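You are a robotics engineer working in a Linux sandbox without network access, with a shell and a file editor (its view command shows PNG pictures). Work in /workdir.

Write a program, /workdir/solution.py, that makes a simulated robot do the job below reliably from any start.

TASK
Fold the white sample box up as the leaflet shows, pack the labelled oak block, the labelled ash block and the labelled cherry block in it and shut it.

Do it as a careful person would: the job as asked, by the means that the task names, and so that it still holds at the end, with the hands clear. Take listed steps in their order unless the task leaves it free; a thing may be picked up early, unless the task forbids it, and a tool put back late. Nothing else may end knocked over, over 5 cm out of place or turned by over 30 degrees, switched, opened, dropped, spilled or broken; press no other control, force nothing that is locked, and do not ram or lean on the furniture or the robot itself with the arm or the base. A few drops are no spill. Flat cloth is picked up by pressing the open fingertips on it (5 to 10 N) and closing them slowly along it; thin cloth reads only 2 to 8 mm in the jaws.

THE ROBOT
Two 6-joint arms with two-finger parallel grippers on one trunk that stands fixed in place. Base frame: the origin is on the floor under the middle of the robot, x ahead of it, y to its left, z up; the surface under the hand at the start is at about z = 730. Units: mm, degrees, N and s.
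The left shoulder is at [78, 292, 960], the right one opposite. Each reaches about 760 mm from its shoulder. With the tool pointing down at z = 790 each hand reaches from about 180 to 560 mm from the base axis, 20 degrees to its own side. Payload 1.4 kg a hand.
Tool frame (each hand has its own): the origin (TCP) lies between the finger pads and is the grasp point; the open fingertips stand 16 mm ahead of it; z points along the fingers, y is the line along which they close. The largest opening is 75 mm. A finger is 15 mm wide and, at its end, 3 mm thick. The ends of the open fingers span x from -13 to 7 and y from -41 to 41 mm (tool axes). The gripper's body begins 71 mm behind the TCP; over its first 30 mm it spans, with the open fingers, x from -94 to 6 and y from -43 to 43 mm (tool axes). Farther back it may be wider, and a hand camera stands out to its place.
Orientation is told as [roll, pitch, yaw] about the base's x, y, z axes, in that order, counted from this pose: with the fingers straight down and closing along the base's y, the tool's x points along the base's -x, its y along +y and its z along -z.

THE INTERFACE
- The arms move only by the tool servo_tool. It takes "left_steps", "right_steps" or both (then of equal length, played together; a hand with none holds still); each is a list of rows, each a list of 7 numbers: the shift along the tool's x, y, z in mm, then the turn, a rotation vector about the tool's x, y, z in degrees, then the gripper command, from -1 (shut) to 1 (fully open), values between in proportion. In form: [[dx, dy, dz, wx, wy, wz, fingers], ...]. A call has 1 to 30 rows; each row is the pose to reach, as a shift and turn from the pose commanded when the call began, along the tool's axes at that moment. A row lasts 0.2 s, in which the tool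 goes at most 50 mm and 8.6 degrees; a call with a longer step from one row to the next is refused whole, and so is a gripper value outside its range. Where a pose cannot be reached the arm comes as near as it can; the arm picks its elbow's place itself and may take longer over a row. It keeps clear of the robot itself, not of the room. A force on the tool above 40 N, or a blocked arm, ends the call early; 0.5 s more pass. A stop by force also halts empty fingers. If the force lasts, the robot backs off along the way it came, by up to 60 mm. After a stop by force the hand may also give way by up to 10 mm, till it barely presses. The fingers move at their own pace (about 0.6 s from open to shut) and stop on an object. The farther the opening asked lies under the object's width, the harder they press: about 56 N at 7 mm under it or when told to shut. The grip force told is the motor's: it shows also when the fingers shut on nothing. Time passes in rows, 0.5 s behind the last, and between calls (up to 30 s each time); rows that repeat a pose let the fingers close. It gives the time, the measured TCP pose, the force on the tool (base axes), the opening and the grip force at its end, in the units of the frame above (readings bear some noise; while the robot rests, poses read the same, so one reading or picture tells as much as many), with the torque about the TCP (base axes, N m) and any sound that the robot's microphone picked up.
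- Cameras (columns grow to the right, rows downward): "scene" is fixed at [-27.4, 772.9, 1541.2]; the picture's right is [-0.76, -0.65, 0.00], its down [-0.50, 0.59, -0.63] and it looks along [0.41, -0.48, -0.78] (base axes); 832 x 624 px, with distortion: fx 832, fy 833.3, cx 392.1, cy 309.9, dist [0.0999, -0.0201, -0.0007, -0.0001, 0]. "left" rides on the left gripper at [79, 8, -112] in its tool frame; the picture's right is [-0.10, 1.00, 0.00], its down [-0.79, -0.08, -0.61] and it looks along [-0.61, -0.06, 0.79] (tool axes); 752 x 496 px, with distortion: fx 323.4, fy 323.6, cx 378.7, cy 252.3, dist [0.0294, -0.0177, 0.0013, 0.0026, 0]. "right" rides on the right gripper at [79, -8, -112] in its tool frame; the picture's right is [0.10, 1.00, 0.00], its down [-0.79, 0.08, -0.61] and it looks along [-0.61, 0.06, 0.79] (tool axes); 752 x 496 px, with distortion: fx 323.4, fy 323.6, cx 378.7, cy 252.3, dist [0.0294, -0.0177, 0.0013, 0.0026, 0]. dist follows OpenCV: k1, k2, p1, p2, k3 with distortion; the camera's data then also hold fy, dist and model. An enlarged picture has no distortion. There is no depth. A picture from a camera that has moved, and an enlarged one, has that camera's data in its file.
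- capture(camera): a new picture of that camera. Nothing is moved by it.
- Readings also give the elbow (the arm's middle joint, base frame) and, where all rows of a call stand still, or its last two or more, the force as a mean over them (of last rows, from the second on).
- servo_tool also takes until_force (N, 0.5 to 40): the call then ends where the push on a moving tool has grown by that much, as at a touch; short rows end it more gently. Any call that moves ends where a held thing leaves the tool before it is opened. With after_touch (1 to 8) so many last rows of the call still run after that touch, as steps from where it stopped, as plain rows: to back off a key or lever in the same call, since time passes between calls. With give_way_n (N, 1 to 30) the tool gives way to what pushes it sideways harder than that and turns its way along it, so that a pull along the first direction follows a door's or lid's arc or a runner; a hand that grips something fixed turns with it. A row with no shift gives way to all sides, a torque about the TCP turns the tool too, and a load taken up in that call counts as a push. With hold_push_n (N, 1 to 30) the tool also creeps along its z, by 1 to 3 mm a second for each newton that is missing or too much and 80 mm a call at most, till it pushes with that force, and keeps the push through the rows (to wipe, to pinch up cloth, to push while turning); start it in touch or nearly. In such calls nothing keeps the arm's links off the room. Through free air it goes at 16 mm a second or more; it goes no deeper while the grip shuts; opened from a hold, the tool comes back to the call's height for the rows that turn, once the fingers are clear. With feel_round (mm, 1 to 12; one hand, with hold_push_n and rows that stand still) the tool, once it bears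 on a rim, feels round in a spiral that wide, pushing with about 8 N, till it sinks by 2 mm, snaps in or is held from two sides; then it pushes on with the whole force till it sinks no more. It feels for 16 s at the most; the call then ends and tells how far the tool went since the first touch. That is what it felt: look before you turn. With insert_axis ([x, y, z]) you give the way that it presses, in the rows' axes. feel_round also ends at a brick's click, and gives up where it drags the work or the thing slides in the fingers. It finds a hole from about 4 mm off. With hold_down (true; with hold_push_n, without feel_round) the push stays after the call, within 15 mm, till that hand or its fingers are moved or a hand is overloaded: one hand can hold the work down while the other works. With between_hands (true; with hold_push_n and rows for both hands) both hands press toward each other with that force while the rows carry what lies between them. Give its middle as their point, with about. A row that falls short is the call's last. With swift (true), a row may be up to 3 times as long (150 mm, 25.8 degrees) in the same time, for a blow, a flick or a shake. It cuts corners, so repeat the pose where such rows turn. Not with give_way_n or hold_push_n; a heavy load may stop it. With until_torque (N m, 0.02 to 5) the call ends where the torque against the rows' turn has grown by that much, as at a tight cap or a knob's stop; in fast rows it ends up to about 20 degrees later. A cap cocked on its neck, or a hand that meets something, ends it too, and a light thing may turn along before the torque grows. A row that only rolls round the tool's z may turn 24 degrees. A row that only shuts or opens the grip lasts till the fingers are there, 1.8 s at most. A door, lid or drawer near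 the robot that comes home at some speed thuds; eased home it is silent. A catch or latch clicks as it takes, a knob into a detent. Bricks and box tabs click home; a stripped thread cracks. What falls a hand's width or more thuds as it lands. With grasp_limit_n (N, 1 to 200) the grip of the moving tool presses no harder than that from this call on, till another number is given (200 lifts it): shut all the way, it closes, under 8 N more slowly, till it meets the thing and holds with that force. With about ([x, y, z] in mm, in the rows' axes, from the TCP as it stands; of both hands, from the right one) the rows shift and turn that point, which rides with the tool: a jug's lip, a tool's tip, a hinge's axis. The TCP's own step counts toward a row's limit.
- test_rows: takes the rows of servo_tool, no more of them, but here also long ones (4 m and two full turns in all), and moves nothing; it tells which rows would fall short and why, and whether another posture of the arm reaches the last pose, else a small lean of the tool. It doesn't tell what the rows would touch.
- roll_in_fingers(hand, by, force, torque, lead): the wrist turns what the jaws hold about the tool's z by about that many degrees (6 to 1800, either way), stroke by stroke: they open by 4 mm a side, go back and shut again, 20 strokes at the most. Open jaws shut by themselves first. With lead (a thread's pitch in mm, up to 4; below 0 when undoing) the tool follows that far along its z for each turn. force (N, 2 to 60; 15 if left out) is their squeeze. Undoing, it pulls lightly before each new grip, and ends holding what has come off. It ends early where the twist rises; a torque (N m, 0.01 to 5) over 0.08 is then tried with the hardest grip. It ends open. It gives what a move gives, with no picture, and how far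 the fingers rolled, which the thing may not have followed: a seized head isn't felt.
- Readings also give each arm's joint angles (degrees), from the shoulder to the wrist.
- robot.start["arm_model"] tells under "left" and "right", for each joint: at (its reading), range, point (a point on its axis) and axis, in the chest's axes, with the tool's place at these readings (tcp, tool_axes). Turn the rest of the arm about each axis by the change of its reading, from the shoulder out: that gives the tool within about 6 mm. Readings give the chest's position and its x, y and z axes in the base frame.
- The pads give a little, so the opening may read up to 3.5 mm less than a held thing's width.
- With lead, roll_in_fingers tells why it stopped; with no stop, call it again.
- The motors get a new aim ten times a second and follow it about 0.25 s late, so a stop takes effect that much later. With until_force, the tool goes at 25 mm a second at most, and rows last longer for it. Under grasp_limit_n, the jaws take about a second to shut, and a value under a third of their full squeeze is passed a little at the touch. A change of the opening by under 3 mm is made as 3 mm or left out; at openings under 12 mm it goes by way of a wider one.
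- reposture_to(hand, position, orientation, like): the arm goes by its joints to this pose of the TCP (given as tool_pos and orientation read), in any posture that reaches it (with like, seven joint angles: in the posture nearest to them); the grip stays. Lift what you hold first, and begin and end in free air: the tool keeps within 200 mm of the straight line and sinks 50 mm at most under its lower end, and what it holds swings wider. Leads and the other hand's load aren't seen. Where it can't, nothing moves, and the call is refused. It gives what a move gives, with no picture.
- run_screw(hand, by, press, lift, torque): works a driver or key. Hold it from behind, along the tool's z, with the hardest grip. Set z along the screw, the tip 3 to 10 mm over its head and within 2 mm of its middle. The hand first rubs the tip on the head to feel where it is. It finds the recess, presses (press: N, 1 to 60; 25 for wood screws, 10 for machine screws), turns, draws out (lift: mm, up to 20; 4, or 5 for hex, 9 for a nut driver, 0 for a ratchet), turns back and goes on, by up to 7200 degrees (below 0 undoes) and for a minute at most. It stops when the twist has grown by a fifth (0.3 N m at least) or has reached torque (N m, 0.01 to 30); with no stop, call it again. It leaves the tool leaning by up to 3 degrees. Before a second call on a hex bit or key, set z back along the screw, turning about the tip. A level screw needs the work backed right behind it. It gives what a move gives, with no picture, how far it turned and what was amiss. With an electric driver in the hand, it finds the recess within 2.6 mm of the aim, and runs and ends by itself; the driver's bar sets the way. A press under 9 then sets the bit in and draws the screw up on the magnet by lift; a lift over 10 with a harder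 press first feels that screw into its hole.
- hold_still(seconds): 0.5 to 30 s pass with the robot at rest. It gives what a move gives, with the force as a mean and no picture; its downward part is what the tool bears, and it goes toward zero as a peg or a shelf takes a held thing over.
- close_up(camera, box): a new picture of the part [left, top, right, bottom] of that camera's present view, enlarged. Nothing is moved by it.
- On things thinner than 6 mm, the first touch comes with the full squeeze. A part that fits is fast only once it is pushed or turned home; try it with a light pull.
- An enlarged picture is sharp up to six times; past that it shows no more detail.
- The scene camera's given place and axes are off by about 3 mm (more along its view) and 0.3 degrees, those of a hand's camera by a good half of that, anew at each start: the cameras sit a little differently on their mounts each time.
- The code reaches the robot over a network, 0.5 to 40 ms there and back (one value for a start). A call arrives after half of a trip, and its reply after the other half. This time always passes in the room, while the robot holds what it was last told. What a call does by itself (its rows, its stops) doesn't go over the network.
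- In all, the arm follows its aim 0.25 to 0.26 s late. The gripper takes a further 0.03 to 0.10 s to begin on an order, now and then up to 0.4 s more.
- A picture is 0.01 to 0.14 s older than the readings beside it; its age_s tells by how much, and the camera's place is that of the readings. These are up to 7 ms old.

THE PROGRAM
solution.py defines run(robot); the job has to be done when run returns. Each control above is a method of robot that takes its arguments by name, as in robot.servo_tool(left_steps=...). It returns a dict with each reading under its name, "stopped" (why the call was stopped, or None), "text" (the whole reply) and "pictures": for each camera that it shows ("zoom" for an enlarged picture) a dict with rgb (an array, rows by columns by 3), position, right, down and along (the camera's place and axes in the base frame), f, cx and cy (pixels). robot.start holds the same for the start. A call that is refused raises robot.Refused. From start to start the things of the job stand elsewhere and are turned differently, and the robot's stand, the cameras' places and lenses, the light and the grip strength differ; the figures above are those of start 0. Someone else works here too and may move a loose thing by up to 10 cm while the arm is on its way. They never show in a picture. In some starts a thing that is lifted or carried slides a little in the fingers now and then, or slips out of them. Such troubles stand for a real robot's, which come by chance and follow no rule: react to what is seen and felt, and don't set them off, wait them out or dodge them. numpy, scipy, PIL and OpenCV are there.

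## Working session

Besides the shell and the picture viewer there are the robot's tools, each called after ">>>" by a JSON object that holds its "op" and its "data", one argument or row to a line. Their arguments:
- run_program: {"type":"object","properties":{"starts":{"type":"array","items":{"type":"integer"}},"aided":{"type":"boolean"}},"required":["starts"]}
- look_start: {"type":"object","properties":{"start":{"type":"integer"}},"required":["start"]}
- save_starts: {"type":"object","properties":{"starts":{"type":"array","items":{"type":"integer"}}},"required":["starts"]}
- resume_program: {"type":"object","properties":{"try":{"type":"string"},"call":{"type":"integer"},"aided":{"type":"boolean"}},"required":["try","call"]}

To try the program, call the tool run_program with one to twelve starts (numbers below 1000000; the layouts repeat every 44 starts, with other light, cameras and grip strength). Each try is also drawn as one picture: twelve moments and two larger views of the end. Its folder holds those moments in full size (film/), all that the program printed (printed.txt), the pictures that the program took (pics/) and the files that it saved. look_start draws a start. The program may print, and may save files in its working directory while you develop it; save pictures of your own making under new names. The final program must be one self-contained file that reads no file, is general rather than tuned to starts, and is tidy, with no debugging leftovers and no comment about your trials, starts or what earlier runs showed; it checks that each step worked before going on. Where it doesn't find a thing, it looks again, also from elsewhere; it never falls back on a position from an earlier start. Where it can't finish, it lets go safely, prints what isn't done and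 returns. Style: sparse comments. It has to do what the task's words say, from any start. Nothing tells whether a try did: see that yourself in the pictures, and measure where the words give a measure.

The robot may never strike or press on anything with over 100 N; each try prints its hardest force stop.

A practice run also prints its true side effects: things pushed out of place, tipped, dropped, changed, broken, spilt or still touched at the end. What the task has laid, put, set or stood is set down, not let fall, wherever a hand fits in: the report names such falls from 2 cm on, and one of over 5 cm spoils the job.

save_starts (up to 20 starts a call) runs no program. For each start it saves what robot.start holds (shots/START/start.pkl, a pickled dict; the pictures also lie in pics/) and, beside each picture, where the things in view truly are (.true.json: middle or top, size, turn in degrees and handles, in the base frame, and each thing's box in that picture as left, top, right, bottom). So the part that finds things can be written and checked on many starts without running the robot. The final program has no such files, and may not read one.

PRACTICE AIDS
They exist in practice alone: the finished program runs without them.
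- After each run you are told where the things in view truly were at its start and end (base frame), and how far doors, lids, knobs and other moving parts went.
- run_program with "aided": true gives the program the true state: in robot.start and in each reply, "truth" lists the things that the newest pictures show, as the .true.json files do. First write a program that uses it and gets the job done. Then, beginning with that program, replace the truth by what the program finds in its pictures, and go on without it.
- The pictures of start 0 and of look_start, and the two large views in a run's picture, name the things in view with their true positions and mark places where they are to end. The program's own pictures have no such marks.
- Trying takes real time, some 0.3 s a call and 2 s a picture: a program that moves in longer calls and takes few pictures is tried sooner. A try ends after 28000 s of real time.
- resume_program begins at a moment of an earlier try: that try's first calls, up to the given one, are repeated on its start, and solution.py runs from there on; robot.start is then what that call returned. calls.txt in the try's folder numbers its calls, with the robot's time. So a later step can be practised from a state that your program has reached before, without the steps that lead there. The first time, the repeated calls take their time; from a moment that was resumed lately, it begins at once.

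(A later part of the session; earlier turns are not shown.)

View /workdir/view/packed.png

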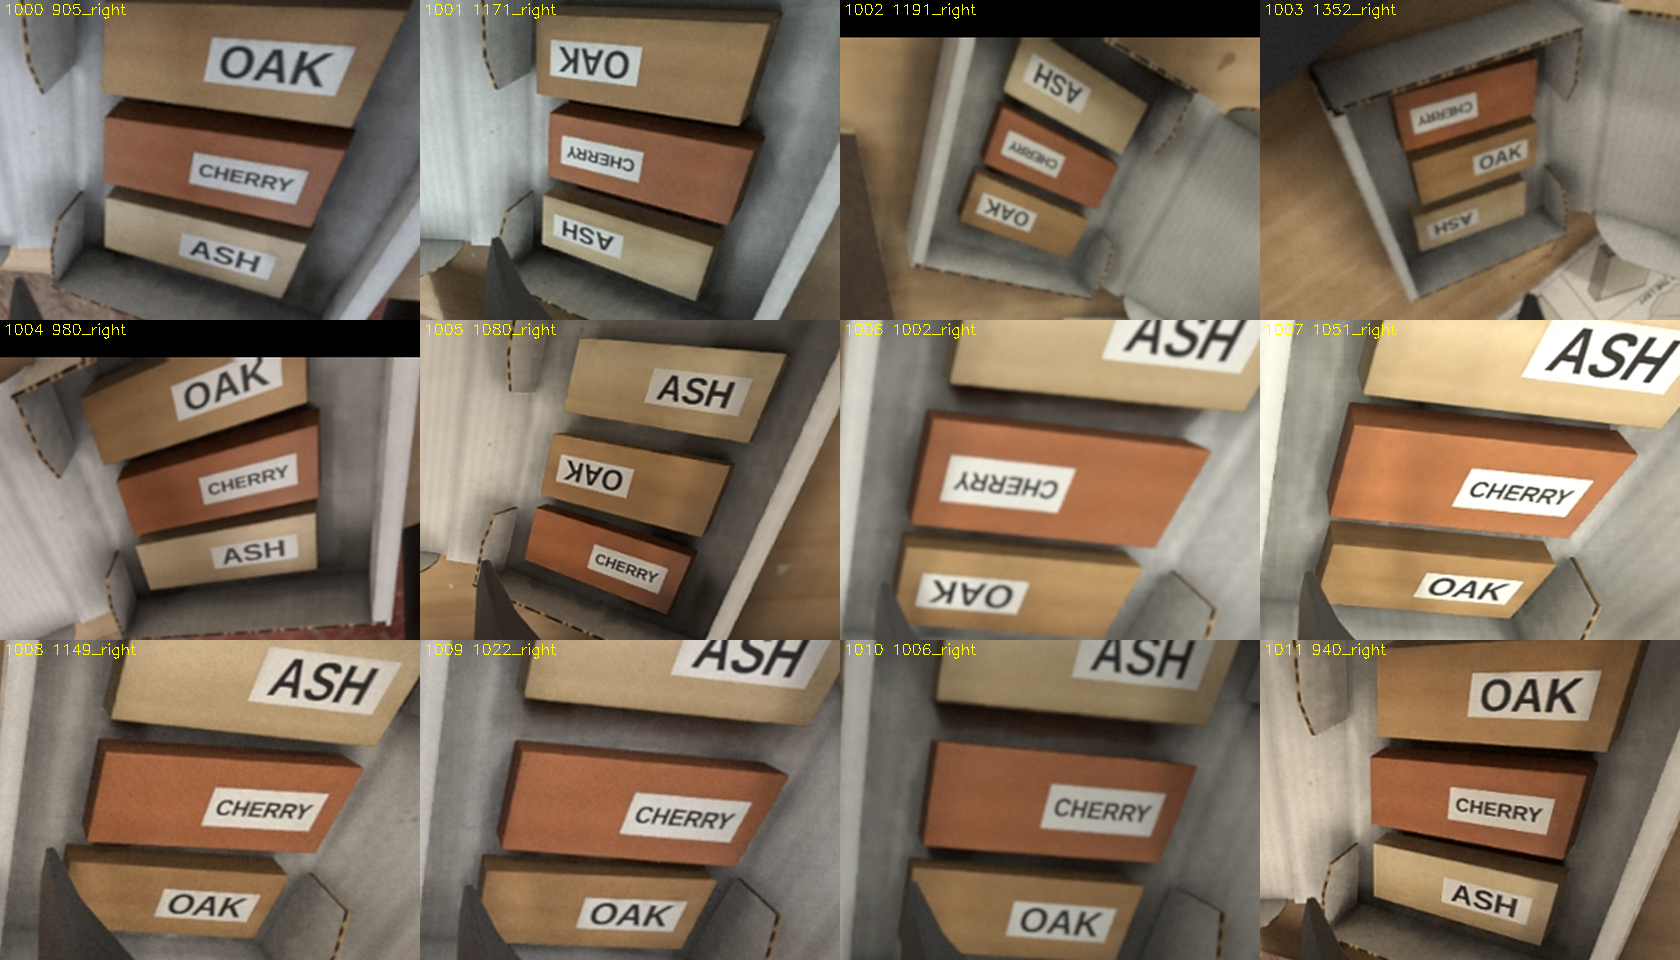

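```bash
cd /workdir; grep -n "#" solution.py | grep -v -- "# ------" | cut -c1-170; grep -n -i -E "\b(trial|tried|run [0-9]|start [0-9]|debug|todo|layout)\b" solution.py; grep -n "print(" solution.py; cmp solution.py runs/100_start1000/solution.py && echo unchanged
```

```text
107:STIFFNESS = np.radians([80, 80, 80, 10, 10, 10])  # N m per degree
108:FRICTION = vec(0.25, 1.0, 0.6, 0.5, 0.48, 0.42)  # degrees of lag
110:GIVE = 0.16  # mm per N that the readings don't show
112:# A pose of the tool, the force it is to exert at the tool point `at`, and its opening.
343:            # A pad that merely comes off the card stops the call too; the push is then built up again gently.
362:# Box axes: u across the box, v from its front toward the lid, w up from the table.
443:# Balls in tool axes (x, y, z, radius); a finger's y counts outward from its pad.
453:BERTH = RADII + np.r_[np.zeros(len(HAND) + 3), 0, 8, 16, 26, 36, 45, 45, 45]  # what the other arm has to keep off
456:MAST = vec(-30, 0, 950), vec(-30, 0, 1125)  # the robot keeps its arms 30 mm off this line
505:        # A finger that came down on card beyond the table's edge would tip the box off.
634:# Points on edges, the way along each (the face lies to its left), and what they belong to.
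665:BLOOM = 0.25  # pixels by which white spreads
1037:BLOCKS = {'oak': 0.21, 'ash': 0.09, 'cherry': 0.38}  # how much redder than its label each wood is
1273:    # Till the board is found, it may lie anywhere.
1657:# name: the crease's middle, the way out, the flap's width, and how far along the crease a hand may work
1737:        # Too light a grip loses the edge, too hard a one pulls the inner finger off its foothold.
1752:            # A crease sets only with time, and the edge may slip off before the end.
1801:    MOMENT, OVER = 200.0, 172.0  # N mm that a crease takes; degrees
1876:    # The three creases' angles, the push and the jaws' opening while the edge rides on the outer pad.
1940:        # A light grip lets the fingertips give way where they reach beyond the crease.
2005:                # Pressed hard on the sides, the front wall levers its ears in under the inner wall.
2087:# name: how far the ear is turned, and where it should come to rest. The front wall is to find its ears in its way,
2088:# or it pushes them under the inner wall; the back wall is to find them out of its way.
2097:        # Where the fingers' broad side faces the crease, it comes up against the side wall.
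2269:NEAR = 330.0  # up to this x, it is the body that hinders a grasp, not the reach
2270:PALM = vec(9, 0, -58)  # the gripper's edge, behind which its camera sees nothing
2308:            # An arm that is all but stretched out shakes.
2508:# The lid's slopes at which the wings are folded in, are inside the walls, and the tuck comes to the front wall.
2599:        # The lid sags back once the front wall is let go; and a flat wing could slip in between the fingers.
924:    def score(trial):
925:        return sum(view.score(*box_edges(cell.box, trial, view.eye, names)[:2], 2.0) for view in views)
1485:    best, tried = (least, None), []
1489:        if margin < 12 or any(np.abs((place - p) / (16, 26, 10)).max() < 1 and s < -25 for p, s in tried):
1495:        tried.append((place, score))
1499:        if best[1] is not None and best[0] > 21 - len(tried) / 12 or len(tried) > 200:
2803:        print('Not done: %s (%s).' % (', '.join(name for name, _ in steps), setbacks[-1]))
2805:        print('The box is folded, packed and shut.')
unchanged
```

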